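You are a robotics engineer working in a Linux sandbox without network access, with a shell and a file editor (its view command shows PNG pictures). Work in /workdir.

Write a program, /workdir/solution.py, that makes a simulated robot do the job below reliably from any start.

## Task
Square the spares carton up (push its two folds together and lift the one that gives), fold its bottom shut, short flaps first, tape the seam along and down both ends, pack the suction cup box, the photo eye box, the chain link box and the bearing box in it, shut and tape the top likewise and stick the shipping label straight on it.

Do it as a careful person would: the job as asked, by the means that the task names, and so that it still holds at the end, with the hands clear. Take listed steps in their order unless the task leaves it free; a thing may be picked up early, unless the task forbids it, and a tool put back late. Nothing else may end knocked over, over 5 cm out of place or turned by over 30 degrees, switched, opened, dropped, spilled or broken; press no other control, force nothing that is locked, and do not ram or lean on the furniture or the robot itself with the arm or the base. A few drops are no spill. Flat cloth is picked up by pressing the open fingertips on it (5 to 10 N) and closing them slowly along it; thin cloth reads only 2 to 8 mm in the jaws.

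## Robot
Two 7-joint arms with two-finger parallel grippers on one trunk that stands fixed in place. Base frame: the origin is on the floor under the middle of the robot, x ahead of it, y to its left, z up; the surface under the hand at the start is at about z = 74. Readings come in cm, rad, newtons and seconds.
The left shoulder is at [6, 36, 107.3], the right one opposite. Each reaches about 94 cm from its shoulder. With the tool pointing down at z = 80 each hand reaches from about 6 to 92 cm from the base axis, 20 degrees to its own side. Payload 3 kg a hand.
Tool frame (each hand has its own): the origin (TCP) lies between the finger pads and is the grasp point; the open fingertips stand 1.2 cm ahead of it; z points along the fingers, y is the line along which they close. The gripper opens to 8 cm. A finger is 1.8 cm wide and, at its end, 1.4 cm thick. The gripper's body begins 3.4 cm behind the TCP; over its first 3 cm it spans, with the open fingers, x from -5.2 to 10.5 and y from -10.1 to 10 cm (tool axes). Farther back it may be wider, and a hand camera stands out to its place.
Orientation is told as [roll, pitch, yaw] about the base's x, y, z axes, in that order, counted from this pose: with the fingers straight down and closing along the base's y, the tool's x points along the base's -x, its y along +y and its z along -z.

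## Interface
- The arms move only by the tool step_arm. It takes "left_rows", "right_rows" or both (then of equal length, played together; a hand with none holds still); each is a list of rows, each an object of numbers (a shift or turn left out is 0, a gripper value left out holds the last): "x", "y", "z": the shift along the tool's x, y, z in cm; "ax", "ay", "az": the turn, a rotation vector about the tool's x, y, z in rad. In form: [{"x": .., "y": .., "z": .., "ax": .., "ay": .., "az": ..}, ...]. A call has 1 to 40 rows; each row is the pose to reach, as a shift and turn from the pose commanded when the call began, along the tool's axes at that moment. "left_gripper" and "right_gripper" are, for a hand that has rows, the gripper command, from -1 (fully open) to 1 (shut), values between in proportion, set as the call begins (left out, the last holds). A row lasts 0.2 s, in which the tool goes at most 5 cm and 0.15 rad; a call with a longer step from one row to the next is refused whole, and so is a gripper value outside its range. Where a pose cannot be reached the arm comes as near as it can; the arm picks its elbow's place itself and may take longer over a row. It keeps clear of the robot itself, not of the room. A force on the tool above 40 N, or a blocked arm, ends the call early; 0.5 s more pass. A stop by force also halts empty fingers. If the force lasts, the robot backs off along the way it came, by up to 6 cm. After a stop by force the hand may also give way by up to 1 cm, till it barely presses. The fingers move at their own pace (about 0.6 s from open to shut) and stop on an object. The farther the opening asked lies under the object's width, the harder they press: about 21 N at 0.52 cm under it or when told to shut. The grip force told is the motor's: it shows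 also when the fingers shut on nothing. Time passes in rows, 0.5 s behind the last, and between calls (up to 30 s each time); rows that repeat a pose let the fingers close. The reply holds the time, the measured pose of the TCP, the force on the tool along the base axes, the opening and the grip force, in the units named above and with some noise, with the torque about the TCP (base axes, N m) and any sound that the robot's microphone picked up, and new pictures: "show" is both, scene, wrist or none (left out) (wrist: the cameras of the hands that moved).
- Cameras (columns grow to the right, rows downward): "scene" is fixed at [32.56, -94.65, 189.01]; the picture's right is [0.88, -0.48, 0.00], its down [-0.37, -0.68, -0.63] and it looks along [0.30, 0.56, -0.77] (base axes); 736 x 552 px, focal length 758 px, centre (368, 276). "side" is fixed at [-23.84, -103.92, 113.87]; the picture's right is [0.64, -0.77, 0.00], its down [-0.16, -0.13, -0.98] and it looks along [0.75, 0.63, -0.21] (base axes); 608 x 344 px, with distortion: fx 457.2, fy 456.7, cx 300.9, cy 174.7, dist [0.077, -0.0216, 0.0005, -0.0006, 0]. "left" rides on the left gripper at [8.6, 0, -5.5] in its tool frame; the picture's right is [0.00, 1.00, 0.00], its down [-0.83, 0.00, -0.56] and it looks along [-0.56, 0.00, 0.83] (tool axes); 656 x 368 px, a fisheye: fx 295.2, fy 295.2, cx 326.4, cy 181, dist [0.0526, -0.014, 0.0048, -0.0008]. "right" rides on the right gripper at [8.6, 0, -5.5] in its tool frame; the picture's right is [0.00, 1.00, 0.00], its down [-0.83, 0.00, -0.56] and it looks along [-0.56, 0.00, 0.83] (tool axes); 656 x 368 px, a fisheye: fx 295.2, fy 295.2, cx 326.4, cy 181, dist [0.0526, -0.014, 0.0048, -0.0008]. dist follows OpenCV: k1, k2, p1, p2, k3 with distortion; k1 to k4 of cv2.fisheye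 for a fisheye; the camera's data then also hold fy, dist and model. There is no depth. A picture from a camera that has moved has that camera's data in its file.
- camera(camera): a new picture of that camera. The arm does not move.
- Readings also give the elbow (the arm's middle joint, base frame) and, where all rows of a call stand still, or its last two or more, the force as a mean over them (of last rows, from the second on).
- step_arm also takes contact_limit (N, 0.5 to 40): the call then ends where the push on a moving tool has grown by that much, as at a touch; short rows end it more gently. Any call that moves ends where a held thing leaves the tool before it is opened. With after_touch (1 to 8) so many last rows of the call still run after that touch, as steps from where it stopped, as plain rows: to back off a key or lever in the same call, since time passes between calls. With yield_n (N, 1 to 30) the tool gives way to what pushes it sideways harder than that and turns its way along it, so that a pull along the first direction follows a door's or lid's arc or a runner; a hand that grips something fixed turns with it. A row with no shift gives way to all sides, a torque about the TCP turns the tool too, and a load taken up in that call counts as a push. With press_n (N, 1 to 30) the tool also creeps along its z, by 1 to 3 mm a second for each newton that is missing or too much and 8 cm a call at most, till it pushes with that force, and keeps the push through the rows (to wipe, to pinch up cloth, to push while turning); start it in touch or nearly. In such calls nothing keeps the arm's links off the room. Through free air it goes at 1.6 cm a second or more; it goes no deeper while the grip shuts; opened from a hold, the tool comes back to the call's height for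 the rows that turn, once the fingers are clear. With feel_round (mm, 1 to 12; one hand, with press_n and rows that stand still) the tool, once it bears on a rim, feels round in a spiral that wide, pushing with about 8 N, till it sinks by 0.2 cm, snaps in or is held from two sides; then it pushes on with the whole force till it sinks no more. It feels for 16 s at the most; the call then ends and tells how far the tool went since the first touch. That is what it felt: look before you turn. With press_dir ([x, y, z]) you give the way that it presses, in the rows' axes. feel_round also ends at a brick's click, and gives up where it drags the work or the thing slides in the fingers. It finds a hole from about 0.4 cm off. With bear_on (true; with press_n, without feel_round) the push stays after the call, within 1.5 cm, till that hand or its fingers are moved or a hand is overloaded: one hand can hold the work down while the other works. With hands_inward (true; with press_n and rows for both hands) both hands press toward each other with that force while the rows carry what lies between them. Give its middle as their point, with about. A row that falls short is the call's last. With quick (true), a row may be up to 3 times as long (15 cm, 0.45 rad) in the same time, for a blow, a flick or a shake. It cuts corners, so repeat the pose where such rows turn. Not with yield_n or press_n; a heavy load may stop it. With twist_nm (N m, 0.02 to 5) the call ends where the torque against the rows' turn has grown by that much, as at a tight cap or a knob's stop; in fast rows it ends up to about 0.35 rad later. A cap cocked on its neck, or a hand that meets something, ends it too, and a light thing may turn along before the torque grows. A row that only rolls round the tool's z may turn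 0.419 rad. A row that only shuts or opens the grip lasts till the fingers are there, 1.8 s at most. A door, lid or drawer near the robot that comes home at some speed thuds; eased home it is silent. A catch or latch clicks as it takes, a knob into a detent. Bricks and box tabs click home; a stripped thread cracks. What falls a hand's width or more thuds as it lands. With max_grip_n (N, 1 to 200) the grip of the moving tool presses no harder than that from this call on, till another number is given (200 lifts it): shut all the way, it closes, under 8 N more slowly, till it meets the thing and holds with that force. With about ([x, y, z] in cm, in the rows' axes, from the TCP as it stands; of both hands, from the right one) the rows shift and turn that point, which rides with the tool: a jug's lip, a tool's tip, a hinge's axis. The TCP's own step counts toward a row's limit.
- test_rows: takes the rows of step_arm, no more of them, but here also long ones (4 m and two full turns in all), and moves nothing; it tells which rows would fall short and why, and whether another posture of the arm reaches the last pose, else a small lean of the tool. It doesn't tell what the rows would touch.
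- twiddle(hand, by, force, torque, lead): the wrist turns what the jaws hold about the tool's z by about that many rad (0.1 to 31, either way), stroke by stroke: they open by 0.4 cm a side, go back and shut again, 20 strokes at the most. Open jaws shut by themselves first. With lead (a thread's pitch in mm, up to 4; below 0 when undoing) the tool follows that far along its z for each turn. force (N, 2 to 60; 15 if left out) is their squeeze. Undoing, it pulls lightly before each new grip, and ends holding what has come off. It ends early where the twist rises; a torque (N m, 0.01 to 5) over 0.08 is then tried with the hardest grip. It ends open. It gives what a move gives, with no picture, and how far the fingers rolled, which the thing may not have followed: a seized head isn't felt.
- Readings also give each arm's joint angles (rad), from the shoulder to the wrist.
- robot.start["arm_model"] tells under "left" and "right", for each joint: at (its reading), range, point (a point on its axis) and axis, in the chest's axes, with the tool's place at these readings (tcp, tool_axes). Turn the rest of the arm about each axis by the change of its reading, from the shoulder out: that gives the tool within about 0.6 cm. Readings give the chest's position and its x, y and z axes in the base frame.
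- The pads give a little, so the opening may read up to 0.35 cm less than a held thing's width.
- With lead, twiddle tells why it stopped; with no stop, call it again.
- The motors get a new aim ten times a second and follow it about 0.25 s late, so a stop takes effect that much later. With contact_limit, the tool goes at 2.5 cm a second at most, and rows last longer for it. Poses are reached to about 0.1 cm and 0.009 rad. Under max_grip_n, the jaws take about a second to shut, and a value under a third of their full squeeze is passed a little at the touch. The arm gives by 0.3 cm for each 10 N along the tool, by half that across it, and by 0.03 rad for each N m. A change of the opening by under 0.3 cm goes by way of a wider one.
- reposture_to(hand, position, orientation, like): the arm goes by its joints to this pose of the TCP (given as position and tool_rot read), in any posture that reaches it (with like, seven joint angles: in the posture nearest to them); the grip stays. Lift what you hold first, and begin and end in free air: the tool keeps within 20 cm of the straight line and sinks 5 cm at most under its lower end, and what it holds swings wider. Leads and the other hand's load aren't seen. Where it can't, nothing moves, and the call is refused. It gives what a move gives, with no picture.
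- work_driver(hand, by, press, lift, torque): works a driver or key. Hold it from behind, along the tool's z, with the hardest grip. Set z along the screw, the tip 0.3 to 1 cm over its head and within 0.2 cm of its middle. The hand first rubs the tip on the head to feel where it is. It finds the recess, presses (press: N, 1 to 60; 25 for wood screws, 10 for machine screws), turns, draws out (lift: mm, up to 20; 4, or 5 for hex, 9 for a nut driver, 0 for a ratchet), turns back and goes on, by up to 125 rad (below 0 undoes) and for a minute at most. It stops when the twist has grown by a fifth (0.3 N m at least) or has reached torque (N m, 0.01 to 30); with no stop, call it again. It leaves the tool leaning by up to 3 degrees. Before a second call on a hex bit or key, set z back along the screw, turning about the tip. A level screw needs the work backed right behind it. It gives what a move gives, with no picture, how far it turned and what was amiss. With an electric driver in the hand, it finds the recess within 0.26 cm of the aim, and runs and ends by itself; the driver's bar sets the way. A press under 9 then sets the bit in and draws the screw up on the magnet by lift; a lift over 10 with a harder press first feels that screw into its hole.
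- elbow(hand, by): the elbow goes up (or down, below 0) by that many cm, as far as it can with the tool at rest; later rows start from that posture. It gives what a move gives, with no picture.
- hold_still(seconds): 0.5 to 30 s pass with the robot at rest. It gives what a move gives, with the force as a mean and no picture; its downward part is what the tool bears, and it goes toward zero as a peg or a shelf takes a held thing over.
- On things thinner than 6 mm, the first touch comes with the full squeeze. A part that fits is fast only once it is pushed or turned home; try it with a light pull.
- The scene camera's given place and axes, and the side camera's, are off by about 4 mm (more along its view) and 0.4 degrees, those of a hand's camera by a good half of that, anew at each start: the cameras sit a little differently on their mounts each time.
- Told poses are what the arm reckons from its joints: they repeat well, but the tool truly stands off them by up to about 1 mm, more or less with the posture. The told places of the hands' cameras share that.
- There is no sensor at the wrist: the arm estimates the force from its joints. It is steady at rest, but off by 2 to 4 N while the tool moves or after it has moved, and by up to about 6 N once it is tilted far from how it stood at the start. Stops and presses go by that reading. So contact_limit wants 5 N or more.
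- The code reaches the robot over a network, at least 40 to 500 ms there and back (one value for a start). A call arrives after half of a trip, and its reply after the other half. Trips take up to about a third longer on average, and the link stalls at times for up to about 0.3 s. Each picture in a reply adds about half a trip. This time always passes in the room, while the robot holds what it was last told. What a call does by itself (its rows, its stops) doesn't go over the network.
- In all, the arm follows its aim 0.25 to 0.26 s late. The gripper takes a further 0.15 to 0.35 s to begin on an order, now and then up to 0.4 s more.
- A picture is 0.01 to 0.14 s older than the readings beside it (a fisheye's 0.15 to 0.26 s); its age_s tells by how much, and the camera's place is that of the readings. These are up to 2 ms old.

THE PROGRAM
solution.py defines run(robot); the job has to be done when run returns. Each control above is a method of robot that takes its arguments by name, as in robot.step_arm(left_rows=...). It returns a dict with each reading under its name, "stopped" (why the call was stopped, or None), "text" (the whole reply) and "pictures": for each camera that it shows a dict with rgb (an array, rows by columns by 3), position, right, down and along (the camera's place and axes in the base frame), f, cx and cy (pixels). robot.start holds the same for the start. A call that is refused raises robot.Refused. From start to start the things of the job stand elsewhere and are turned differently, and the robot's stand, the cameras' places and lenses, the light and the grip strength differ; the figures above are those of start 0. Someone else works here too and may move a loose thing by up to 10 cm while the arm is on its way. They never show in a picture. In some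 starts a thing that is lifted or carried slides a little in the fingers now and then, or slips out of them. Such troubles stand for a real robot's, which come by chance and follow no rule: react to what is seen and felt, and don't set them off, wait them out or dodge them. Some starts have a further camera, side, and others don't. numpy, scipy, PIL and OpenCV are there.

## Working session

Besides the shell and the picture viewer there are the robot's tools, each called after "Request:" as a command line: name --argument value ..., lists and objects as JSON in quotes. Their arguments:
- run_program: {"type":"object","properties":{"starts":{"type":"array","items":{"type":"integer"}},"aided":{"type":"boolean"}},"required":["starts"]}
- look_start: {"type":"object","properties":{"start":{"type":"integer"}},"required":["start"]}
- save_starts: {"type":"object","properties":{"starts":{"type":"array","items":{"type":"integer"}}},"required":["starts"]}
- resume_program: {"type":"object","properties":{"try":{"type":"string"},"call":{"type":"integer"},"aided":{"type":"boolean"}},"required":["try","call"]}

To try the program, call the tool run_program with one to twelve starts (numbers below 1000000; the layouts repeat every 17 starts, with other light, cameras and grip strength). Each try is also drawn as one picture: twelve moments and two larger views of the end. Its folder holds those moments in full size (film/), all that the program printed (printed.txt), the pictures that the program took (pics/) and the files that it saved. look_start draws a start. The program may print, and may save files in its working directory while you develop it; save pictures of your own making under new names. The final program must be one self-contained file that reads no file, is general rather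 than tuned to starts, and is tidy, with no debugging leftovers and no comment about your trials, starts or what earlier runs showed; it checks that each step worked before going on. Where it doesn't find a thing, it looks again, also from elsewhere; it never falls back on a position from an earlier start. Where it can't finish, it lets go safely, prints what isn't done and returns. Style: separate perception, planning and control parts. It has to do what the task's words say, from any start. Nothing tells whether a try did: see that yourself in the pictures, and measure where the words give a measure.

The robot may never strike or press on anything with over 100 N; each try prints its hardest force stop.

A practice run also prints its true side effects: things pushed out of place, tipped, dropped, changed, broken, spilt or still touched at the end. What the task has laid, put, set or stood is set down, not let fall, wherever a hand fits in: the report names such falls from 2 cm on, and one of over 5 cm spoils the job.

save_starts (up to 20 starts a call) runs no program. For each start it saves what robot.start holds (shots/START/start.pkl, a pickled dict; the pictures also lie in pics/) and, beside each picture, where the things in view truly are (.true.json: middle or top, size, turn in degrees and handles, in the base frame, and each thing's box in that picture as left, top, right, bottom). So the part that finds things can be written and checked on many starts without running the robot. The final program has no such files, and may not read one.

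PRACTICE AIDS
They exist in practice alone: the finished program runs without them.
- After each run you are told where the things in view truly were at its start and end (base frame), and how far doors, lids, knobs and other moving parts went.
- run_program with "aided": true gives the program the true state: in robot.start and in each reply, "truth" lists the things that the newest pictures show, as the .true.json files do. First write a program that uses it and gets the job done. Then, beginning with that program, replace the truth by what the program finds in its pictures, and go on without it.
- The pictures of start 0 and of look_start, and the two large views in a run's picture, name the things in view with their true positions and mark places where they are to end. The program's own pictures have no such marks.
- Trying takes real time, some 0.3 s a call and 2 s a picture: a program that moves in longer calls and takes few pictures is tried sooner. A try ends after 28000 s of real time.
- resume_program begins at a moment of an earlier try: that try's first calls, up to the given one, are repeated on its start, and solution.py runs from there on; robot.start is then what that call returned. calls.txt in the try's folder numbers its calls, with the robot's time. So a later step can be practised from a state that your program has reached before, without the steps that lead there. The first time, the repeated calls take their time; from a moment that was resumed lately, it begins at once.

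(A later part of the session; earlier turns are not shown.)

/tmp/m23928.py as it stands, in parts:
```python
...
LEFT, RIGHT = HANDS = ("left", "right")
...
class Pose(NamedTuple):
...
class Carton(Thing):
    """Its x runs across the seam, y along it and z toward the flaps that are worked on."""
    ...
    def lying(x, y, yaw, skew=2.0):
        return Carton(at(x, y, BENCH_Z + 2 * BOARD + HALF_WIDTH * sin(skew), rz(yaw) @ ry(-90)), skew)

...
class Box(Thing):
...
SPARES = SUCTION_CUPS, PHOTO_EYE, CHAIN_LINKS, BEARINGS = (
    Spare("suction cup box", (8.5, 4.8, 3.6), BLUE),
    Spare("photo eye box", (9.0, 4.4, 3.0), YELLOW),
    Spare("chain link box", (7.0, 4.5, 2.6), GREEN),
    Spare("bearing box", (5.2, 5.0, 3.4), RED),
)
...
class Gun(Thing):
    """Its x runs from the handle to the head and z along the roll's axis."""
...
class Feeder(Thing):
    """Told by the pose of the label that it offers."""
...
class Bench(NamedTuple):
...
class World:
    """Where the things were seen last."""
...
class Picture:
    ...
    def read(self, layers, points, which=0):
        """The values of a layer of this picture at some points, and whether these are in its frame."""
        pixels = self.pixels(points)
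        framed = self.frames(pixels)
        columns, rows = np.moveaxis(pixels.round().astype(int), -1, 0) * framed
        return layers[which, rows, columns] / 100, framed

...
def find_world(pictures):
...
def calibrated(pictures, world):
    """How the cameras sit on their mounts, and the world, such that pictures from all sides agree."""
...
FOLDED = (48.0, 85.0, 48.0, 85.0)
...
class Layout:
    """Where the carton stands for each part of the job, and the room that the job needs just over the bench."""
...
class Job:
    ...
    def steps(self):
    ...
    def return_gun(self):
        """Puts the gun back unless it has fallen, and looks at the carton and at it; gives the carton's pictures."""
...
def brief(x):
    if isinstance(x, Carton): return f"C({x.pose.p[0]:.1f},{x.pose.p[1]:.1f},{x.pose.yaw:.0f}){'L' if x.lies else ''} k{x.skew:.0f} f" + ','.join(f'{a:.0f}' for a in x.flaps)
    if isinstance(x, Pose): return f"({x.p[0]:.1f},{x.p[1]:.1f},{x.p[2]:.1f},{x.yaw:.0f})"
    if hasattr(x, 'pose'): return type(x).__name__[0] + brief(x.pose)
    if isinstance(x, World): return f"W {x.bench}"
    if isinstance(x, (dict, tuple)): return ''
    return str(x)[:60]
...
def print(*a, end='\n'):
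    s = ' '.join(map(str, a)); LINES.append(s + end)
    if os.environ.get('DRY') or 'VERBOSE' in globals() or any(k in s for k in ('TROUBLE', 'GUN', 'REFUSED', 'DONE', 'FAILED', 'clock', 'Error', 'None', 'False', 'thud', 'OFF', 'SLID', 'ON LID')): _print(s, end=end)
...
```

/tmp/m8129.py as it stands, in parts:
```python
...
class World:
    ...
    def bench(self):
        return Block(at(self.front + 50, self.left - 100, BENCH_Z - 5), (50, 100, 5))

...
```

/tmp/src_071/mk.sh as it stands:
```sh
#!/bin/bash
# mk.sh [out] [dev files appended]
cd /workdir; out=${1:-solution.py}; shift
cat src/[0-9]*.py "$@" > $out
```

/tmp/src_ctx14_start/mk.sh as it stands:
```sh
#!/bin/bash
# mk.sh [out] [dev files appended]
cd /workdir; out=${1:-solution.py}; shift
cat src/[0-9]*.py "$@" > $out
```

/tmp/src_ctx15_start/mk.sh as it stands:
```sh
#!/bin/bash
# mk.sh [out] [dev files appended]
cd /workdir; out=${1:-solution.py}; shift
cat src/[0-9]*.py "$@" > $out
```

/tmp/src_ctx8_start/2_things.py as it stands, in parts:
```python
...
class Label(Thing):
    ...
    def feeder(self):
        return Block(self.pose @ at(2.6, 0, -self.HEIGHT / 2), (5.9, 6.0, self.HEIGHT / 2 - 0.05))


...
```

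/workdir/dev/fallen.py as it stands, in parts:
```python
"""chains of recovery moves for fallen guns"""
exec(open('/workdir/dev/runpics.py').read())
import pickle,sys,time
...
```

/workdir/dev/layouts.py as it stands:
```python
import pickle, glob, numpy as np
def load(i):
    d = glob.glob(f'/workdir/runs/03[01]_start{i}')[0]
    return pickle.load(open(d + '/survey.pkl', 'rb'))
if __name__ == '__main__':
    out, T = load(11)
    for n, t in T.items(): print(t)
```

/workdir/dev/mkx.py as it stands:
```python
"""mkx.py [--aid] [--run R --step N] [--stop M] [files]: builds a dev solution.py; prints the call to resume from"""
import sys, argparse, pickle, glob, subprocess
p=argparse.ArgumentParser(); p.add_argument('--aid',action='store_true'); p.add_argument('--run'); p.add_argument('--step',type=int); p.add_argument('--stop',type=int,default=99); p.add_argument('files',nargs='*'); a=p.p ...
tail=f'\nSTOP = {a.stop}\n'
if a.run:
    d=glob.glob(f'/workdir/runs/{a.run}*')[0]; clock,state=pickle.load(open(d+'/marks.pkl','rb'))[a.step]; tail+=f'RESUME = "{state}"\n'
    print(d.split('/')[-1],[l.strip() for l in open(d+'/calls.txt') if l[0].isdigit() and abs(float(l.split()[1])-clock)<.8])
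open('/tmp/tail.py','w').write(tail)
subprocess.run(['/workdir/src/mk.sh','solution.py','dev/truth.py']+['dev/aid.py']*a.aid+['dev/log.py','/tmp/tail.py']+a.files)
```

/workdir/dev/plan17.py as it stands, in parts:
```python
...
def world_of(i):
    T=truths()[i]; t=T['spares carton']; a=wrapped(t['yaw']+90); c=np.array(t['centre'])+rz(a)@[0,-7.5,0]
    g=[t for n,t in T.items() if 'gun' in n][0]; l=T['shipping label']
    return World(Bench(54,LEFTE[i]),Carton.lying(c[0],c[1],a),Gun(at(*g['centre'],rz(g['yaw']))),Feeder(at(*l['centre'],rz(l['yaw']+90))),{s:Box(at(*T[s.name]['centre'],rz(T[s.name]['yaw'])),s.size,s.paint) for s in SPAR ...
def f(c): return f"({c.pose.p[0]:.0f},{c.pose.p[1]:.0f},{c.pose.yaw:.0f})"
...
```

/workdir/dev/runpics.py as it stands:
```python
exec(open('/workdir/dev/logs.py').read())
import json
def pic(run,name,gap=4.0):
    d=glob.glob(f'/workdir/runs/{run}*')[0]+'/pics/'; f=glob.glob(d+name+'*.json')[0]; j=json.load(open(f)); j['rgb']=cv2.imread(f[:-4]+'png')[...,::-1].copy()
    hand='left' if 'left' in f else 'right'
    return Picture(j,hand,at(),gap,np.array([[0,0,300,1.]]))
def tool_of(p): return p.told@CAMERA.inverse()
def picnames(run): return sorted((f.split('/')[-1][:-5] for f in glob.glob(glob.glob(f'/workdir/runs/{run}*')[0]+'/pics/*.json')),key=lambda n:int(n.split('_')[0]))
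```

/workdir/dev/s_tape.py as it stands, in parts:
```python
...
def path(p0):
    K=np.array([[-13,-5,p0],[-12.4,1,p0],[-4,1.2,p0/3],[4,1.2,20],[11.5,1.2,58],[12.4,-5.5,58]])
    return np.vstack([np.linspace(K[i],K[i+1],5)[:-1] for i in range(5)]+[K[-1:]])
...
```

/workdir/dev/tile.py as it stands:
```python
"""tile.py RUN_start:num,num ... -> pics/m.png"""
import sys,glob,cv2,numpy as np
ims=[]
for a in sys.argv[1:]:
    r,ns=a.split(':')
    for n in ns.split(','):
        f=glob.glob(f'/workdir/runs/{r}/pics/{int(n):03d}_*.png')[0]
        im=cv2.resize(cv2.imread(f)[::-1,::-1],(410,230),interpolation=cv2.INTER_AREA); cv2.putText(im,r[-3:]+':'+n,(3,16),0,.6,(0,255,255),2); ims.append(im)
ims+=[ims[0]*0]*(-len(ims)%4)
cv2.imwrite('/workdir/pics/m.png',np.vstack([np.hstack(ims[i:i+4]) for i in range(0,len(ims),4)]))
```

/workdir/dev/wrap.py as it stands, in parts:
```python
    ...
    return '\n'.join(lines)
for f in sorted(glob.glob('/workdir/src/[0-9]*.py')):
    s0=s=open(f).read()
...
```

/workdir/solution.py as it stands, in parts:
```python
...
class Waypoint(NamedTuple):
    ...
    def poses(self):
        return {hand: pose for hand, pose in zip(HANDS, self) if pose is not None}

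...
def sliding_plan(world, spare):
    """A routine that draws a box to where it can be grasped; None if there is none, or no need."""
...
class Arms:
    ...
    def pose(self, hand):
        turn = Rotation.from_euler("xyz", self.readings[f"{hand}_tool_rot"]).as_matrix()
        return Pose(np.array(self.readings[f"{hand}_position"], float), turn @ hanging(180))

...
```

```bash
cd /workdir && export OMP_NUM_THREADS=1 && cat > /tmp/m148.py <<'E'
exec(open('/workdir/dev/runpics.py').read())
R='073_start148'
P=[pic(R,n.split('_')[0],8.0) for n in picnames(R)[4:]if 0<int(n.split('_')[0])<43]
print(len(P))
m,w=calibrated(P,find_world(P))
def r(p): return f'Pose(np.array({p.p.round(3).tolist()}), np.array({p.R.tolist()}))'
src=f'''VERBOSE=0
def experiment(job):
    global STEP
    job.arms.mountings = {{LEFT: {r(m[LEFT])}, RIGHT: {r(m[RIGHT])}}}
    w = job.world = World(Bench({w.bench.front}, {w.bench.left}), replace(Carton.lying(0, 0, 0), pose={r(w.carton.pose)}), Gun({r(w.gun.pose)}), Feeder({r(w.feeder.pose)}))
    w.boxes = {{s: Box(p, s.size, s.paint) for s, p in zip(SPARES, [{", ".join(r(w.boxes[s].pose) for s in SPARES)}])}}
    job.layout = Layout(w); w.boxes = {{}}
    w.carton = replace(job.layout.sealing, flaps=FOLDED); job.gun_place = w.gun; w.gun = None
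    if os.environ.get('CHECK'): return print(brief(w.carton), brief(job.gun_place))
    STEP = 11; job.return_gun()
    for STEP, (name, step) in list(enumerate(job.steps()))[11:12]:
        print(name); step()
    print('DONE', brief(w.gun))
'''
open('/workdir/dev/x_148.py','w').write(src)
import os,types; os.environ['CHECK']='1'; exec(src); experiment(types.SimpleNamespace(arms=types.SimpleNamespace()))
E
python3 /tmp/m148.py && python3 dev/mkx.py dev/x_148.py && (nohup python3 dev/fallen.py 0 100 > /tmp/f1.txt 2>&1 &) && (nohup sh -c "python3 dev/plan17.py > /tmp/p17new.txt 2>&1; python3 dev/fallen.py 100 200 > /tmp/f2.txt 2>&1" >/dev/null 2>&1 &)
```

```text
7
C(66.0,-16.0,30) k90 f48,85,48,85 G(86.3,-57.2,76.9,34)
```

Request:
resume_program --try "073_start148" --call 731

```text
start 148: the program ran to its end; ended at 2089 s after 243 calls; force stops 0; side effects: none; picture: runs/074_start148/film.png
truly, at the start (base frame, cm): spares carton middle [69.3, -21.0, 74.2], turned -80.0 degrees; suction cup box middle [65.7, -3.1, 75.8], turned -90.0 degrees; spares carton inside top [64.9, -21.7, 81.8], turned -80.0 degrees; photo eye box middle [78.6, 3.0, 75.5], turned -105.0 degrees; chain link box middle [69.3, 21.4, 75.3], turned 32.0 degrees; bearing box middle [69.9, 12.5, 75.7], turned -33.0 degrees; shipping label middle [88.7, 11.7, 81.5], turned -107.0 degrees; spares carton left bottom flap middle [60.4, -18.9, 74.8], turned to 0.0 degrees (shut 90.0, open 0.0); spares carton front bottom flap middle [60.6, -22.5, 74.2], turned to 0.0 degrees (shut 90.0, open 0.0); spares carton back bottom flap middle [63.1, -37.2, 75.1], turned to 0.0 degrees (shut 90.0, open 0.0); spares carton left wall middle [68.8, -17.5, 74.8], turned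 to 2.0 degrees (shut 90.0, open 0.0); spares carton right bottom flap middle [64.0, -40.6, 74.4], turned to -0.0 degrees (shut 90.0, open 0.0); spares carton back wall middle [71.8, -35.8, 75.1], turned to 178.0 degrees (shut 90.0, open 0.0); spares carton right wall middle [72.4, -39.3, 74.4], turned to 2.0 degrees (shut 90.0, open 0.0); spares carton left top flap middle [77.1, -16.1, 74.8], turned to 0.0 degrees (shut 90.0, open 0.0); spares carton front top flap middle [78.1, -19.5, 74.2], turned to 0.0 degrees (shut 90.0, open 0.0)
truly, at the end (base frame, cm): spares carton middle [73.2, -12.0, 79.2], turned -60.0 degrees; suction cup box middle [69.4, -14.4, 76.1], turned 30.0 degrees; spares carton inside top [66.6, -15.9, 74.8], turned -60.0 degrees; photo eye box middle [69.0, -14.4, 79.4], turned -150.0 degrees; chain link box middle [62.1, -18.5, 75.6], turned 120.0 degrees; bearing box middle [62.4, -18.3, 78.6], turned -60.0 degrees; shipping label middle [88.7, 11.7, 81.5], turned -107.0 degrees; spares carton left top flap middle [62.9, -9.5, 83.9], turned to 90.0 degrees (shut 90.0, open 0.0); spares carton back top flap middle [63.2, -17.8, 84.3], turned to 90.3 degrees (shut 90.0, open 0.0); spares carton front top flap middle [69.9, -13.9, 84.3], turned to 90.3 degrees (shut 90.0, open 0.0); spares carton left wall middle [61.0, -6.2, 79.2], turned to 89.8 degrees (shut 90.0, open 0.0); spares carton back wall middle [59.9, -19.7, 79.2], turned to 90.2 degrees (shut 90.0, open 0.0); spares carton right top flap middle [70.3, -22.3, 83.9], turned to 90.0 degrees (shut 90.0, open 0.0); red tape gun middle [86.2, -57.2, 76.9], turned 34.0 degrees; spares carton left bottom flap middle [62.9, -9.5, 74.5], turned to 89.7 degrees (shut 90.0, open 0.0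); spares carton back bottom flap middle [63.2, -17.8, 74.2], turned to 90.0 degrees (shut 90.0, open 0.0)
truly, parts that move: spares carton left bottom flap turns from 90 (shut) to 0 (open) degrees: 0 at the start, -5 to 118.1 on the way, 89.7 at the end; spares carton front bottom flap turns from 90 (shut) to 0 (open) degrees: 0 at the start, -1.5 to 90.3 on the way, 90 at the end; spares carton back bottom flap turns from 90 (shut) to 0 (open) degrees: 0 at the start, -9.5 to 90.3 on the way, 90 at the end; spares carton left wall turns from 90 (shut) to 0 (open) degrees: 2 at the start, 2 to 135 on the way, 89.8 at the end; spares carton right bottom flap turns from 90 (shut) to 0 (open) degrees: -0 at the start, -4.6 to 119.7 on the way, 89.7 at the end; spares carton back wall turns from 90 (shut) to 0 (open) degrees: 178 at the start, 45 to 178 on the way, 90.2 at the end; spares carton right wall turns from 90 (shut) to 0 (open) degrees: 2 at the start, 2 to 135 on the way, 89.8 at the end; spares carton left top flap turns from 90 (shut) to 0 (open) degrees: 0 at the start, -4.7 to 114.2 on the way, 90 at the end
  [1557] find_carton C(66.2,-15.9,30) k90 f49,86,36,83 
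  [1574] find_gun G(91.4,-49.5,78.9,75)  14s
taping the top
  [1617] find_gun G(90.2,-61.9,76.9,38)  10s
  [1639] find_gun G(90.1,-62.0,76.9,38)  9s
  [1652] find_carton C(66.3,-15.9,30) k90 f50,85,36,83 
  [1685] find_gun G(74.5,-62.9,76.9,37)  12s
  [1702] find_carton C(66.2,-15.8,30) k90 f49,84,36,82 
  [1737] find_gun G(68.8,-63.6,76.9,37)  10s
  [1752] find_carton C(66.2,-15.8,30) k90 f48,85,36,82 
  [1808] find_gun G(71.7,-57.6,76.9,-3)  13s
  [1826] find_carton C(66.2,-15.9,30) k90 f49,85,36,82 
  [1844] find_gun G(71.7,-57.6,76.9,-3)  13s
  [1902] find_held G(81.9,-43.3,94.9,-150)  slid [-0.1 -0.  -0.2] 0
  [1902] track_carton C(66.3,-15.8,30) k90 f49,85,36,82 
  [1930] felt 9 0.7 1.8 2.0 1.3 1.7 1.9 3.7 5.5 7.3 9.7
  [1954] felt 10 -5.6 -5.5 -6.1 -5.2 -7.3 -6.4 -6.7 -6.0 -5.3 1.8 4.3
  [2007] felt 12 -4.1 -1.8 -1.3 -2.9 -2.7 -3.6 -2.0 -1.6 -1.1 1.3 3.2 4.0 6.3
  [2022] heard snap
  [2068] find_carton C(66.4,-15.9,30) k90 f90,90,90,90 
  [2088] find_gun G(86.3,-57.2,76.9,34)  12s
  [2088] is_taped True [1. 1. 1.]
  [2088] is_taped True [1. 1. 1.]
DONE G(86.3,-57.2,76.9,34)
clock 2088 calls 243 pics 30 real 662 cpu 141 MB 324
```

```bash
cd /workdir; for f in /tmp/f1.txt /tmp/f2.txt; do tr ';' '\n' < $f | grep -c " ok$"; tr ';' '\n' < $f | grep -v " ok$" | cut -c1-110; done
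```

```text
97
 8:3T STUCK roll [101. -59.  77.] butt [ 93. -43.  77.] stands False
 12:3 STUCK roll [ 91. -66.  79.] butt [ 84. -82.  76.] stands True
 55:4T STUCK roll [ 97. -66.  77.] butt [ 91. -82.  77.] stands False
 
100
 
```

```bash
cd /workdir && export OMP_NUM_THREADS=1 && src/mk.sh solution.py && diff solution.py /tmp/solution_071.py | grep -c '^[<>]'; python3 dev/wrap.py; python3 dev/tile.py 073_start146:601,631,650,661; sed "s#/workdir/src/\[0-9\]#/tmp/src_071/[0-9]#" dev/plan17.py > /tmp/plan17old.py; (timeout 100 python3 /tmp/plan17old.py 0 1 2 3 4 5 6 7 > /tmp/p17a.txt 2>&1 & timeout 100 python3 /tmp/plan17old.py 8 9 10 11 12 13 14 15 16 > /tmp/p17b.txt 2>&1; wait); cat /tmp/p17a.txt /tmp/p17b.txt > /tmp/p17old.txt; head -2 /tmp/p17new.txt | cut -c1-250; wc -l /tmp/p17old.txt /tmp/p17new.txt; diff <(sed -E 's/[0-9.]+ ?s//g' /tmp/p17old.txt) <(sed -E 's/[0-9.]+ ?s//g' /tmp/p17new.txt) | cut -c1-220 | head -8
```

```text
14
0 (64,-28,-0) (68,-18,30) (65,-14,58) (66,-16,30) (66,-15,5) (65,-7,57) | Traceback (most recent call last):
  File "/workdir/dev/plan17.py", line 23, in <module>
  16 /tmp/p17old.txt
   8 /tmp/p17new.txt
  24 total
2c2
<   File "/tmp/plan17old.py", line 23, in <module>
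---
>   File "/workdir/dev/plan17.py", line 23, in <module>
5,13c5
<   File "/tmp/plan17old.py", line 13, in f
<     def f(c): return f"({c.pose.p[0]:.0f},{c.pose.p[1]:.0f},{c.pose.yaw:.0f})"
<                          ^^^^^^
```

View /workdir/pics/m.png

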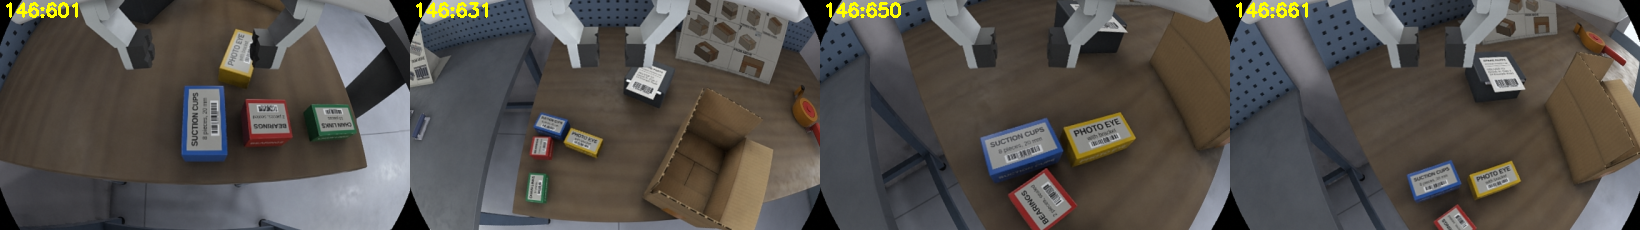

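```bash
cd /workdir && export OMP_NUM_THREADS=1 && cat > /tmp/cmp.py <<'E'
import sys,os,pickle; sys.path.insert(0,'/workdir/dev')
exec(open(sys.argv[1]).read())
s=open('/workdir/dev/plan17.py').read(); exec(s[s.index('EDGE='):s.index('def f(c)')])
for i in range(17):
    w=world_of(i)
    for sp in SPARES:
        if w.boxes[sp].pose.p[0]>84:
            r=sliding_plan(w,sp); print(i,sp.name,r and [(h,p.p.round(1).tolist(),p.R[:,2].round(2).tolist()) for h,p in r[3].waypoints[0].poses().items()],flush=True)
E
(timeout 120 python3 /tmp/cmp.py solution.py > /tmp/c1.txt 2>&1 & timeout 120 python3 /tmp/cmp.py /tmp/solution_071.py > /tmp/c0.txt 2>&1; wait); cut -c1-120 /tmp/c1.txt; diff /tmp/c0.txt /tmp/c1.txt && echo SAME; grep -c "experiment\|truth\|pickle" solution.py; cp solution.py /tmp/solution_075.py
```

```text
6 suction cup box [('right', [89.2, -24.0, 79.5], [0.74, 0.09, -0.67])]
7 bearing box None
10 chain link box [('right', [84.5, -7.8, 78.5], [0.72, 0.2, -0.67])]
11 bearing box [('right', [86.0, -9.9, 79.2], [0.55, 0.16, -0.82])]
15 chain link box [('right', [90.4, -28.9, 78.3], [0.3, 0.3, -0.91])]
16 chain link box [('left', [81.4, 21.2, 78.3], [0.28, -0.31, -0.91])]
SAME
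0
```

Request:
run_program --starts '[159,160,163,165,154,157,166]'

```text
start 159: the program ran to its end; ended at 1978 s after 923 calls; force stops 0; side effects: none; picture: runs/075_start159/film.png
truly, at the start (base frame, cm): spares carton middle [67.6, -36.3, 74.2], turned -94.0 degrees; suction cup box middle [93.6, -24.8, 75.8], turned 33.0 degrees; spares carton inside top [63.2, -36.0, 81.8], turned -94.0 degrees; photo eye box middle [66.1, -2.1, 75.5], turned 112.0 degrees; chain link box middle [74.7, -15.6, 75.3], turned -135.0 degrees; bearing box middle [64.0, -13.1, 75.7], turned -52.0 degrees; shipping label middle [85.9, -7.2, 81.5], turned -100.0 degrees; spares carton back bottom flap middle [57.8, -50.7, 75.1], turned to 0.0 degrees (shut 90.0, open 0.0); spares carton right bottom flap middle [57.9, -54.2, 74.4], turned to -0.0 degrees (shut 90.0, open 0.0); spares carton front bottom flap middle [58.7, -35.7, 74.2], turned to 0.0 degrees (shut 90.0, open 0.0); spares carton left bottom flap middle [59.4, -32.2, 74.8], turned to 0.0 degrees (shut 90.0, open 0.0); spares carton back wall middle [66.6, -51.2, 75.1], turned to 178.0 degrees (shut 90.0, open 0.0); spares carton right wall middle [66.4, -54.8, 74.4], turned to 2.0 degrees (shut 90.0, open 0.0); label feeder middle [88.5, -7.7, 77.7], turned -100.0 degrees; spares carton left wall middle [67.8, -32.8, 74.8], turned to 2.0 degrees (shut 90.0, open 0.0); spares carton back top flap middle [75.5, -51.8, 75.1], turned to 0.0 degrees (shut 90.0, open 0.0)
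truly, at the end (base frame, cm): spares carton middle [70.8, -33.7, 79.2], turned -80.0 degrees; suction cup box middle [66.2, -34.4, 76.1], turned -170.0 degrees; spares carton inside top [63.2, -35.0, 74.8], turned -80.0 degrees; photo eye box middle [65.9, -34.5, 79.4], turned -170.0 degrees; chain link box middle [58.1, -35.9, 75.6], turned -80.0 degrees; bearing box middle [58.4, -35.8, 78.6], turned 10.0 degrees; shipping label middle [66.3, -34.1, 84.5], turned -171.0 degrees; spares carton right top flap middle [64.5, -42.3, 83.9], turned to 89.9 degrees (shut 90.0, open 0.0); spares carton back top flap middle [59.4, -35.7, 84.3], turned to 90.1 degrees (shut 90.0, open 0.0); spares carton right wall middle [65.1, -46.1, 79.2], turned to 89.9 degrees (shut 90.0, open 0.0); spares carton front top flap middle [67.0, -34.4, 84.3], turned to 90.2 degrees (shut 90.0, open 0.0); spares carton back wall middle [55.6, -36.4, 79.2], turned to 90.1 degrees (shut 90.0, open 0.0); spares carton left top flap middle [62.0, -27.8, 83.9], turned to 89.9 degrees (shut 90.0, open 0.0); spares carton right bottom flap middle [64.5, -42.3, 74.5], turned to 89.7 degrees (shut 90.0, open 0.0); spares carton back bottom flap middle [59.4, -35.7, 74.2], turned to 90.0 degrees (shut 90.0, open 0.0); red tape gun middle [74.5, -69.9, 76.9], turned 17.0 degrees
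truly, parts that move: spares carton back bottom flap turns from 90 (shut) to 0 (open) degrees: 0 at the start, -9.4 to 90.3 on the way, 90 at the end; spares carton right bottom flap turns from 90 (shut) to 0 (open) degrees: -0 at the start, -5.1 to 121.4 on the way, 89.7 at the end; spares carton front bottom flap turns from 90 (shut) to 0 (open) degrees: 0 at the start, -1.4 to 90.3 on the way, 90 at the end; spares carton left bottom flap turns from 90 (shut) to 0 (open) degrees: 0 at the start, -4.5 to 119 on the way, 89.7 at the end; spares carton back wall turns from 90 (shut) to 0 (open) degrees: 178 at the start, 45 to 178 on the way, 90.1 at the end; spares carton right wall turns from 90 (shut) to 0 (open) degrees: 2 at the start, 2 to 135 on the way, 89.9 at the end; spares carton left wall turns from 90 (shut) to 0 (open) degrees: 2 at the start, 2 to 135 on the way, 89.9 at the end; spares carton back top flap turns from 90 (shut) to 0 (open) degrees: 0 at the start, -137 to 90.3 on the way, 90.1 at the end
Trying again: the left hand does not hold what it should

start 160: the program ran to its end; ended at 2060 s after 936 calls; force stops 0; side effects: none; picture: runs/075_start160/film.png
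truly, at the start (base frame, cm): spares carton middle [72.5, -34.5, 74.2], turned -90.0 degrees; suction cup box middle [75.5, -6.7, 75.8], turned -112.0 degrees; spares carton inside top [68.0, -34.5, 81.8], turned -90.0 degrees; photo eye box middle [80.5, 4.3, 75.5], turned -114.0 degrees; chain link box middle [73.2, -16.8, 75.3], turned -27.0 degrees; bearing box middle [88.1, -19.8, 75.7], turned 85.0 degrees; shipping label middle [86.5, -9.0, 81.5], turned -90.0 degrees; spares carton front bottom flap middle [63.6, -34.5, 74.2], turned to 0.0 degrees (shut 90.0, open 0.0); spares carton left bottom flap middle [64.0, -31.0, 74.8], turned to 0.0 degrees (shut 90.0, open 0.0); spares carton back bottom flap middle [63.6, -49.5, 75.1], turned to 0.0 degrees (shut 90.0, open 0.0); spares carton right bottom flap middle [64.0, -53.0, 74.4], turned to -0.0 degrees (shut 90.0, open 0.0); spares carton left wall middle [72.5, -31.0, 74.8], turned to 2.0 degrees (shut 90.0, open 0.0); spares carton back wall middle [72.5, -49.5, 75.1], turned to 178.0 degrees (shut 90.0, open 0.0); spares carton right wall middle [72.5, -53.0, 74.4], turned to 2.0 degrees (shut 90.0, open 0.0); spares carton left top flap middle [81.0, -31.0, 74.8], turned to 0.0 degrees (shut 90.0, open 0.0)
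truly, at the end (base frame, cm): spares carton middle [70.8, -33.6, 79.2], turned -80.0 degrees; suction cup box middle [66.3, -34.4, 76.1], turned -171.0 degrees; spares carton inside top [63.2, -35.0, 74.8], turned -80.0 degrees; photo eye box middle [66.0, -34.5, 79.4], turned 9.0 degrees; chain link box middle [58.1, -35.9, 75.6], turned 100.0 degrees; bearing box middle [58.5, -35.8, 78.6], turned -169.0 degrees; shipping label middle [66.6, -33.8, 84.5], turned -170.0 degrees; spares carton right top flap middle [64.5, -42.2, 83.9], turned to 89.9 degrees (shut 90.0, open 0.0); spares carton back top flap middle [59.4, -35.7, 84.3], turned to 90.1 degrees (shut 90.0, open 0.0); spares carton right wall middle [65.2, -46.0, 79.2], turned to 89.9 degrees (shut 90.0, open 0.0); spares carton front top flap middle [67.0, -34.3, 84.3], turned to 90.2 degrees (shut 90.0, open 0.0); spares carton back wall middle [55.7, -36.3, 79.2], turned to 90.1 degrees (shut 90.0, open 0.0); spares carton left top flap middle [61.9, -27.7, 83.9], turned to 89.9 degrees (shut 90.0, open 0.0); spares carton right bottom flap middle [64.5, -42.2, 74.5], turned to 89.7 degrees (shut 90.0, open 0.0); spares carton back bottom flap middle [59.4, -35.7, 74.2], turned to 90.0 degrees (shut 90.0, open 0.0); spares carton front bottom flap middle [67.0, -34.3, 74.2], turned to 90.0 degrees (shut 90.0, open 0.0)
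truly, parts that move: spares carton front bottom flap turns from 90 (shut) to 0 (open) degrees: 0 at the start, -1.2 to 90.3 on the way, 90 at the end; spares carton left bottom flap turns from 90 (shut) to 0 (open) degrees: 0 at the start, -4.6 to 119.5 on the way, 89.7 at the end; spares carton back bottom flap turns from 90 (shut) to 0 (open) degrees: 0 at the start, -9.8 to 90.4 on the way, 90 at the end; spares carton right bottom flap turns from 90 (shut) to 0 (open) degrees: -0 at the start, -5.3 to 120.2 on the way, 89.7 at the end; spares carton left wall turns from 90 (shut) to 0 (open) degrees: 2 at the start, 2 to 135 on the way, 89.9 at the end; spares carton back wall turns from 90 (shut) to 0 (open) degrees: 178 at the start, 45 to 178 on the way, 90.1 at the end; spares carton right wall turns from 90 (shut) to 0 (open) degrees: 2 at the start, 2 to 135 on the way, 89.9 at the end; spares carton left top flap turns from 90 (shut) to 0 (open) degrees: 0 at the start, -5 to 116.4 on the way, 89.9 at the end
Trying again: the right hand did not meet what it was to press on

start 163: the program ran to its end; ended at 2000 s after 951 calls; force stops 1, the hardest at 44 N; side effects: none; picture: runs/075_start163/film.png
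truly, at the start (base frame, cm): spares carton middle [69.0, -26.5, 74.2], turned -84.0 degrees; suction cup box middle [70.6, -3.1, 75.8], turned -108.0 degrees; spares carton inside top [64.6, -27.0, 81.8], turned -84.0 degrees; photo eye box middle [73.4, 20.1, 75.5], turned -110.0 degrees; chain link box middle [91.0, -12.3, 75.3], turned 51.0 degrees; bearing box middle [58.4, -9.2, 75.7], turned -30.0 degrees; shipping label middle [89.5, 3.2, 81.5], turned -117.0 degrees; spares carton back bottom flap middle [61.8, -42.3, 75.1], turned to 0.0 degrees (shut 90.0, open 0.0); spares carton front bottom flap middle [60.2, -27.4, 74.2], turned to 0.0 degrees (shut 90.0, open 0.0); spares carton left bottom flap middle [60.2, -23.9, 74.8], turned to 0.0 degrees (shut 90.0, open 0.0); spares carton right bottom flap middle [62.5, -45.8, 74.4], turned to -0.0 degrees (shut 90.0, open 0.0); spares carton back wall middle [70.6, -41.4, 75.1], turned to 178.0 degrees (shut 90.0, open 0.0); spares carton left wall middle [68.7, -23.0, 74.8], turned to 2.0 degrees (shut 90.0, open 0.0); spares carton right wall middle [71.0, -44.9, 74.4], turned to 2.0 degrees (shut 90.0, open 0.0); spares carton back top flap middle [79.5, -40.4, 75.1], turned to 0.0 degrees (shut 90.0, open 0.0); spares carton front top flap middle [77.9, -25.5, 74.2], turned to 0.0 degrees (shut 90.0, open 0.0)
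truly, at the end (base frame, cm): suction cup box middle [66.6, -34.2, 76.1], turned 10.0 degrees; spares carton inside top [63.5, -35.0, 74.8], turned -80.0 degrees; photo eye box middle [66.3, -34.4, 79.4], turned 10.0 degrees; chain link box middle [58.3, -35.8, 75.6], turned 100.0 degrees; bearing box middle [58.6, -35.9, 78.6], turned 10.0 degrees; shipping label middle [66.7, -33.9, 84.5], turned -170.0 degrees; spares carton right top flap middle [64.8, -42.2, 83.9], turned to 89.9 degrees (shut 90.0, open 0.0); spares carton back top flap middle [59.7, -35.6, 84.3], turned to 90.1 degrees (shut 90.0, open 0.0); spares carton right wall middle [65.4, -46.0, 79.2], turned to 89.9 degrees (shut 90.0, open 0.0); spares carton front top flap middle [67.3, -34.3, 84.3], turned to 90.2 degrees (shut 90.0, open 0.0); spares carton back wall middle [55.9, -36.3, 79.2], turned to 90.1 degrees (shut 90.0, open 0.0); spares carton left top flap middle [62.2, -27.7, 83.9], turned to 89.9 degrees (shut 90.0, open 0.0); spares carton right bottom flap middle [64.8, -42.2, 74.5], turned to 89.7 degrees (shut 90.0, open 0.0); spares carton back bottom flap middle [59.7, -35.6, 74.2], turned to 90.0 degrees (shut 90.0, open 0.0); red tape gun middle [78.6, -64.4, 76.9], turned 8.0 degrees; spares carton front bottom flap middle [67.3, -34.3, 74.2], turned to 90.0 degrees (shut 90.0, open 0.0)
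truly, parts that move: spares carton back bottom flap turns from 90 (shut) to 0 (open) degrees: 0 at the start, -10.4 to 90.3 on the way, 90 at the end; spares carton front bottom flap turns from 90 (shut) to 0 (open) degrees: 0 at the start, -7.7 to 90.3 on the way, 90 at the end; spares carton left bottom flap turns from 90 (shut) to 0 (open) degrees: 0 at the start, -5.2 to 117.4 on the way, 89.7 at the end; spares carton right bottom flap turns from 90 (shut) to 0 (open) degrees: -0 at the start, -4.6 to 117.5 on the way, 89.7 at the end; spares carton back wall turns from 90 (shut) to 0 (open) degrees: 178 at the start, 45 to 178 on the way, 90.1 at the end; spares carton left wall turns from 90 (shut) to 0 (open) degrees: 2 at the start, 2 to 135 on the way, 89.9 at the end; spares carton right wall turns from 90 (shut) to 0 (open) degrees: 2 at the start, 2 to 135 on the way, 89.9 at the end; spares carton back top flap turns from 90 (shut) to 0 (open) degrees: 0 at the start, -136.2 to 90.3 on the way, 90.1 at the end
Trying again: stopped in row 24 (right hand): the force on the tool passed its limit at 44 N (the readings are from after the stop); the commanded pose is now the measured one
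Trying again: the left hand has lost what it held

start 165: the program ran to its end; ended at 2074 s after 1074 calls; force stops 0; side effects: none; picture: runs/075_start165/film.png
truly, at the start (base frame, cm): spares carton middle [69.3, -21.0, 74.2], turned -80.0 degrees; suction cup box middle [65.7, -3.1, 75.8], turned -90.0 degrees; spares carton inside top [64.9, -21.7, 81.8], turned -80.0 degrees; photo eye box middle [78.6, 3.0, 75.5], turned -105.0 degrees; chain link box middle [69.3, 21.4, 75.3], turned 32.0 degrees; bearing box middle [69.9, 12.5, 75.7], turned -33.0 degrees; shipping label middle [88.7, 11.7, 81.5], turned -107.0 degrees; spares carton front bottom flap middle [60.6, -22.5, 74.2], turned to 0.0 degrees (shut 90.0, open 0.0); spares carton back bottom flap middle [63.1, -37.2, 75.1], turned to 0.0 degrees (shut 90.0, open 0.0); spares carton left bottom flap middle [60.4, -18.9, 74.8], turned to 0.0 degrees (shut 90.0, open 0.0); spares carton right bottom flap middle [64.0, -40.6, 74.4], turned to -0.0 degrees (shut 90.0, open 0.0); spares carton left wall middle [68.8, -17.5, 74.8], turned to 2.0 degrees (shut 90.0, open 0.0); spares carton back wall middle [71.8, -35.8, 75.1], turned to 178.0 degrees (shut 90.0, open 0.0); spares carton right wall middle [72.4, -39.3, 74.4], turned to 2.0 degrees (shut 90.0, open 0.0); spares carton left top flap middle [77.1, -16.1, 74.8], turned to 0.0 degrees (shut 90.0, open 0.0); spares carton front top flap middle [78.1, -19.5, 74.2], turned to 0.0 degrees (shut 90.0, open 0.0)
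truly, at the end (base frame, cm): suction cup box middle [69.2, -30.5, 76.1], turned 10.0 degrees; spares carton inside top [66.1, -31.0, 74.8], turned -80.0 degrees; photo eye box middle [68.9, -30.4, 79.4], turned -169.0 degrees; chain link box middle [61.1, -31.9, 75.6], turned 100.0 degrees; bearing box middle [61.4, -31.7, 78.6], turned 10.0 degrees; shipping label middle [69.4, -29.9, 84.5], turned -170.0 degrees; spares carton right top flap middle [67.4, -38.2, 83.9], turned to 89.9 degrees (shut 90.0, open 0.0); spares carton back top flap middle [62.3, -31.7, 84.3], turned to 90.1 degrees (shut 90.0, open 0.0); spares carton right wall middle [68.1, -42.0, 79.2], turned to 89.8 degrees (shut 90.0, open 0.0); spares carton back wall middle [58.5, -32.3, 79.2], turned to 90.2 degrees (shut 90.0, open 0.0); spares carton front top flap middle [69.9, -30.3, 84.3], turned to 90.2 degrees (shut 90.0, open 0.0); spares carton right bottom flap middle [67.4, -38.2, 74.5], turned to 89.7 degrees (shut 90.0, open 0.0); spares carton left top flap middle [64.8, -23.7, 83.9], turned to 89.9 degrees (shut 90.0, open 0.0); spares carton back bottom flap middle [62.3, -31.7, 74.2], turned to 90.0 degrees (shut 90.0, open 0.0)
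truly, parts that move: spares carton front bottom flap turns from 90 (shut) to 0 (open) degrees: 0 at the start, -1.4 to 90.3 on the way, 90 at the end; spares carton back bottom flap turns from 90 (shut) to 0 (open) degrees: 0 at the start, -9.9 to 90.3 on the way, 90 at the end; spares carton left bottom flap turns from 90 (shut) to 0 (open) degrees: 0 at the start, -5.4 to 118.7 on the way, 89.7 at the end; spares carton right bottom flap turns from 90 (shut) to 0 (open) degrees: -0 at the start, -4.3 to 117.1 on the way, 89.7 at the end; spares carton left wall turns from 90 (shut) to 0 (open) degrees: 2 at the start, 2 to 135 on the way, 89.8 at the end; spares carton back wall turns from 90 (shut) to 0 (open) degrees: 178 at the start, 45 to 178 on the way, 90.2 at the end; spares carton right wall turns from 90 (shut) to 0 (open) degrees: 2 at the start, 2 to 135 on the way, 89.8 at the end; spares carton left top flap turns from 90 (shut) to 0 (open) degrees: 0 at the start, -5.1 to 115.9 on the way, 89.9 at the end
Trying again: the left hand has lost what it held
Trying again: the left hand does not hold what it should
Trying again: the thing does not stay in its place
Trying again: the thing does not stay in its place
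Trying again: the thing does not stay in its place
Trying again: the thing does not stay in its place
Trying again: the thing does not stay in its place

start 154: the program ran to its end; ended at 1670 s after 792 calls; force stops 0; side effects: none; picture: runs/075_start154/film.png
truly, at the start (base frame, cm): spares carton middle [67.5, -17.2, 74.2], turned -92.0 degrees; suction cup box middle [62.2, 8.7, 75.8], turned 61.0 degrees; spares carton inside top [63.1, -17.1, 81.8], turned -92.0 degrees; photo eye box middle [61.5, 30.3, 75.5], turned 2.0 degrees; chain link box middle [71.8, 13.5, 75.3], turned -84.0 degrees; bearing box middle [72.2, 24.8, 75.7], turned -92.0 degrees; shipping label middle [85.3, 0.4, 81.5], turned -98.0 degrees; spares carton back bottom flap middle [58.1, -31.9, 75.1], turned to 0.0 degrees (shut 90.0, open 0.0); spares carton back wall middle [67.0, -32.2, 75.1], turned to 178.0 degrees (shut 90.0, open 0.0); spares carton front bottom flap middle [58.6, -16.9, 74.2], turned to 0.0 degrees (shut 90.0, open 0.0); spares carton left bottom flap middle [59.1, -13.4, 74.8], turned to 0.0 degrees (shut 90.0, open 0.0); spares carton left wall middle [67.6, -13.7, 74.8], turned to 2.0 degrees (shut 90.0, open 0.0); spares carton right bottom flap middle [58.4, -35.4, 74.4], turned to -0.0 degrees (shut 90.0, open 0.0); spares carton right wall middle [66.8, -35.7, 74.4], turned to 2.0 degrees (shut 90.0, open 0.0); spares carton back top flap middle [75.8, -32.5, 75.1], turned to 0.0 degrees (shut 90.0, open 0.0); spares carton front top flap middle [76.4, -17.5, 74.2], turned to 0.0 degrees (shut 90.0, open 0.0)
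truly, at the end (base frame, cm): spares carton middle [71.2, -33.5, 79.2], turned -80.0 degrees; suction cup box middle [66.7, -34.1, 76.1], turned 11.0 degrees; spares carton inside top [63.6, -34.9, 74.8], turned -80.0 degrees; photo eye box middle [66.5, -34.2, 79.4], turned 10.0 degrees; chain link box middle [58.5, -35.7, 75.6], turned -80.0 degrees; bearing box middle [59.1, -35.7, 78.6], turned -79.0 degrees; shipping label middle [67.1, -33.9, 84.5], turned -169.0 degrees; spares carton right top flap middle [64.9, -42.1, 83.9], turned to 89.9 degrees (shut 90.0, open 0.0); spares carton back top flap middle [59.8, -35.6, 84.3], turned to 90.1 degrees (shut 90.0, open 0.0); spares carton right wall middle [65.6, -45.9, 79.2], turned to 89.8 degrees (shut 90.0, open 0.0); spares carton front top flap middle [67.4, -34.2, 84.3], turned to 90.2 degrees (shut 90.0, open 0.0); spares carton back wall middle [56.0, -36.2, 79.2], turned to 90.2 degrees (shut 90.0, open 0.0); spares carton left top flap middle [62.3, -27.6, 83.9], turned to 89.9 degrees (shut 90.0, open 0.0); spares carton right bottom flap middle [64.9, -42.1, 74.5], turned to 89.7 degrees (shut 90.0, open 0.0); spares carton back bottom flap middle [59.8, -35.6, 74.2], turned to 90.0 degrees (shut 90.0, open 0.0); red tape gun middle [77.3, -52.2, 76.9], turned 21.0 degrees
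truly, parts that move: spares carton back bottom flap turns from 90 (shut) to 0 (open) degrees: 0 at the start, -10 to 90.3 on the way, 90 at the end; spares carton back wall turns from 90 (shut) to 0 (open) degrees: 178 at the start, 45 to 178 on the way, 90.2 at the end; spares carton front bottom flap turns from 90 (shut) to 0 (open) degrees: 0 at the start, -1.5 to 90.3 on the way, 90 at the end; spares carton left bottom flap turns from 90 (shut) to 0 (open) degrees: 0 at the start, -5.1 to 118.4 on the way, 89.7 at the end; spares carton left wall turns from 90 (shut) to 0 (open) degrees: 2 at the start, 2 to 135 on the way, 89.8 at the end; spares carton right bottom flap turns from 90 (shut) to 0 (open) degrees: -0 at the start, -5 to 119 on the way, 89.7 at the end; spares carton right wall turns from 90 (shut) to 0 (open) degrees: 2 at the start, 2 to 135 on the way, 89.8 at the end; spares carton back top flap turns from 90 (shut) to 0 (open) degrees: 0 at the start, -136.6 to 90.3 on the way, 90.1 at the end

start 157: the program ran to its end; ended at 2165 s after 1028 calls; force stops 0; side effects: none; picture: runs/075_start157/film.png
truly, at the start (base frame, cm): spares carton middle [65.0, -32.3, 74.2], turned -77.0 degrees; suction cup box middle [61.8, -3.1, 75.8], turned 52.0 degrees; spares carton inside top [60.7, -33.3, 81.8], turned -77.0 degrees; photo eye box middle [77.1, -10.5, 75.5], turned -20.0 degrees; chain link box middle [67.0, 15.4, 75.3], turned 35.0 degrees; bearing box middle [77.6, 1.2, 75.7], turned 12.0 degrees; shipping label middle [87.0, 3.6, 81.5], turned -92.0 degrees; spares carton front bottom flap middle [56.4, -34.3, 74.2], turned to 0.0 degrees (shut 90.0, open 0.0); spares carton left bottom flap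 middle [55.9, -30.8, 74.8], turned to 0.0 degrees (shut 90.0, open 0.0); spares carton back bottom flap middle [59.8, -48.9, 75.1], turned to 0.0 degrees (shut 90.0, open 0.0); spares carton left wall middle [64.2, -28.9, 74.8], turned to 2.0 degrees (shut 90.0, open 0.0); spares carton right bottom flap middle [61.0, -52.2, 74.4], turned to -0.0 degrees (shut 90.0, open 0.0); spares carton back wall middle [68.5, -46.9, 75.1], turned to 178.0 degrees (shut 90.0, open 0.0); spares carton right wall middle [69.3, -50.3, 74.4], turned to 2.0 degrees (shut 90.0, open 0.0); spares carton left top flap middle [72.5, -26.9, 74.8], turned to 0.0 degrees (shut 90.0, open 0.0); spares carton front top flap middle [73.7, -30.2, 74.2], turned to 0.0 degrees (shut 90.0, open 0.0)
truly, at the end (base frame, cm): spares carton middle [70.8, -33.5, 79.2], turned -80.0 degrees; suction cup box middle [66.4, -34.2, 76.1], turned -170.0 degrees; spares carton inside top [63.2, -34.8, 74.8], turned -80.0 degrees; photo eye box middle [66.0, -34.3, 79.4], turned 12.0 degrees; chain link box middle [58.2, -35.7, 75.6], turned 100.0 degrees; bearing box middle [58.6, -35.6, 78.6], turned 10.0 degrees; shipping label middle [66.5, -33.9, 84.5], turned -170.0 degrees; spares carton right top flap middle [64.5, -42.1, 83.9], turned to 89.9 degrees (shut 90.0, open 0.0); spares carton back top flap middle [59.4, -35.5, 84.3], turned to 90.2 degrees (shut 90.0, open 0.0); spares carton right wall middle [65.2, -45.8, 79.2], turned to 89.8 degrees (shut 90.0, open 0.0); spares carton front top flap middle [67.0, -34.1, 84.3], turned to 90.2 degrees (shut 90.0, open 0.0); spares carton back wall middle [55.6, -36.2, 79.2], turned to 90.2 degrees (shut 90.0, open 0.0); spares carton left top flap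 middle [61.9, -27.6, 83.9], turned to 89.9 degrees (shut 90.0, open 0.0); spares carton right bottom flap middle [64.5, -42.1, 74.5], turned to 89.7 degrees (shut 90.0, open 0.0); spares carton back bottom flap middle [59.4, -35.5, 74.2], turned to 90.0 degrees (shut 90.0, open 0.0); spares carton front bottom flap middle [67.0, -34.1, 74.2], turned to 90.0 degrees (shut 90.0, open 0.0)
truly, parts that move: spares carton front bottom flap turns from 90 (shut) to 0 (open) degrees: 0 at the start, -1.2 to 90.3 on the way, 90 at the end; spares carton left bottom flap turns from 90 (shut) to 0 (open) degrees: 0 at the start, -4.4 to 119.1 on the way, 89.7 at the end; spares carton back bottom flap turns from 90 (shut) to 0 (open) degrees: 0 at the start, -9.9 to 90.3 on the way, 90 at the end; spares carton left wall turns from 90 (shut) to 0 (open) degrees: 2 at the start, 2 to 135 on the way, 89.8 at the end; spares carton right bottom flap turns from 90 (shut) to 0 (open) degrees: -0 at the start, -5.9 to 119.2 on the way, 89.7 at the end; spares carton back wall turns from 90 (shut) to 0 (open) degrees: 178 at the start, 45 to 178 on the way, 90.2 at the end; spares carton right wall turns from 90 (shut) to 0 (open) degrees: 2 at the start, 2 to 135 on the way, 89.8 at the end; spares carton left top flap turns from 90 (shut) to 0 (open) degrees: 0 at the start, -4.7 to 114.9 on the way, 89.9 at the end
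Trying again: the right hand has lost what it held

start 166: the program ran to its end; ended at 1633 s after 841 calls; force stops 0; side effects: none; picture: runs/075_start166/film.png
truly, at the start (base frame, cm): spares carton middle [75.5, -31.9, 74.2], turned -86.0 degrees; suction cup box middle [75.0, -8.4, 75.8], turned 171.0 degrees; spares carton inside top [71.0, -32.2, 81.8], turned -86.0 degrees; photo eye box middle [72.3, 12.6, 75.5], turned -175.0 degrees; chain link box middle [65.0, 3.4, 75.3], turned 175.0 degrees; bearing box middle [65.3, -7.4, 75.7], turned 134.0 degrees; shipping label middle [87.2, 1.8, 81.5], turned -77.0 degrees; spares carton back bottom flap middle [67.6, -47.5, 75.1], turned to 0.0 degrees (shut 90.0, open 0.0); spares carton front bottom flap middle [66.6, -32.5, 74.2], turned to 0.0 degrees (shut 90.0, open 0.0); spares carton right bottom flap middle [68.2, -50.9, 74.4], turned to -0.0 degrees (shut 90.0, open 0.0); spares carton left bottom flap middle [66.8, -29.0, 74.8], turned to 0.0 degrees (shut 90.0, open 0.0); spares carton back wall middle [76.4, -46.9, 75.1], turned to 178.0 degrees (shut 90.0, open 0.0); spares carton right wall middle [76.7, -50.4, 74.4], turned to 2.0 degrees (shut 90.0, open 0.0); spares carton left wall middle [75.2, -28.4, 74.8], turned to 2.0 degrees (shut 90.0, open 0.0)
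truly, at the end (base frame, cm): spares carton middle [70.8, -33.7, 79.2], turned -80.0 degrees; suction cup box middle [66.2, -34.4, 76.1], turned -171.0 degrees; spares carton inside top [63.2, -35.0, 74.8], turned -80.0 degrees; photo eye box middle [66.1, -34.5, 79.4], turned -171.0 degrees; chain link box middle [58.0, -35.9, 75.6], turned -81.0 degrees; bearing box middle [58.4, -35.8, 78.6], turned -170.0 degrees; shipping label middle [66.5, -33.9, 84.5], turned -171.0 degrees; spares carton right top flap middle [64.4, -42.3, 83.9], turned to 89.9 degrees (shut 90.0, open 0.0); spares carton back top flap middle [59.4, -35.6, 84.3], turned to 90.1 degrees (shut 90.0, open 0.0); spares carton right wall middle [65.0, -46.0, 79.2], turned to 89.9 degrees (shut 90.0, open 0.0); spares carton front top flap middle [67.0, -34.3, 84.3], turned to 90.2 degrees (shut 90.0, open 0.0); spares carton back wall middle [55.6, -36.3, 79.2], turned to 90.1 degrees (shut 90.0, open 0.0); spares carton left top flap middle [61.9, -27.7, 83.9], turned to 89.9 degrees (shut 90.0, open 0.0); spares carton right bottom flap middle [64.4, -42.3, 74.5], turned to 89.7 degrees (shut 90.0, open 0.0); spares carton back bottom flap middle [59.4, -35.6, 74.2], turned to 90.0 degrees (shut 90.0, open 0.0); spares carton front bottom flap middle [67.0, -34.3, 74.2], turned to 90.0 degrees (shut 90.0, open 0.0)
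truly, parts that move: spares carton back bottom flap turns from 90 (shut) to 0 (open) degrees: 0 at the start, -9.6 to 90.3 on the way, 90 at the end; spares carton front bottom flap turns from 90 (shut) to 0 (open) degrees: 0 at the start, -1.5 to 90.3 on the way, 90 at the end; spares carton right bottom flap turns from 90 (shut) to 0 (open) degrees: -0 at the start, -4.8 to 120.5 on the way, 89.7 at the end; spares carton left bottom flap turns from 90 (shut) to 0 (open) degrees: 0 at the start, -5 to 119.5 on the way, 89.7 at the end; spares carton back wall turns from 90 (shut) to 0 (open) degrees: 178 at the start, 45 to 178 on the way, 90.1 at the end; spares carton right wall turns from 90 (shut) to 0 (open) degrees: 2 at the start, 2 to 135 on the way, 89.9 at the end; spares carton left wall turns from 90 (shut) to 0 (open) degrees: 2 at the start, 2 to 135 on the way, 89.9 at the end; spares carton back top flap turns from 90 (shut) to 0 (open) degrees: 0 at the start, -137.3 to 90.3 on the way, 90.1 at the end
```

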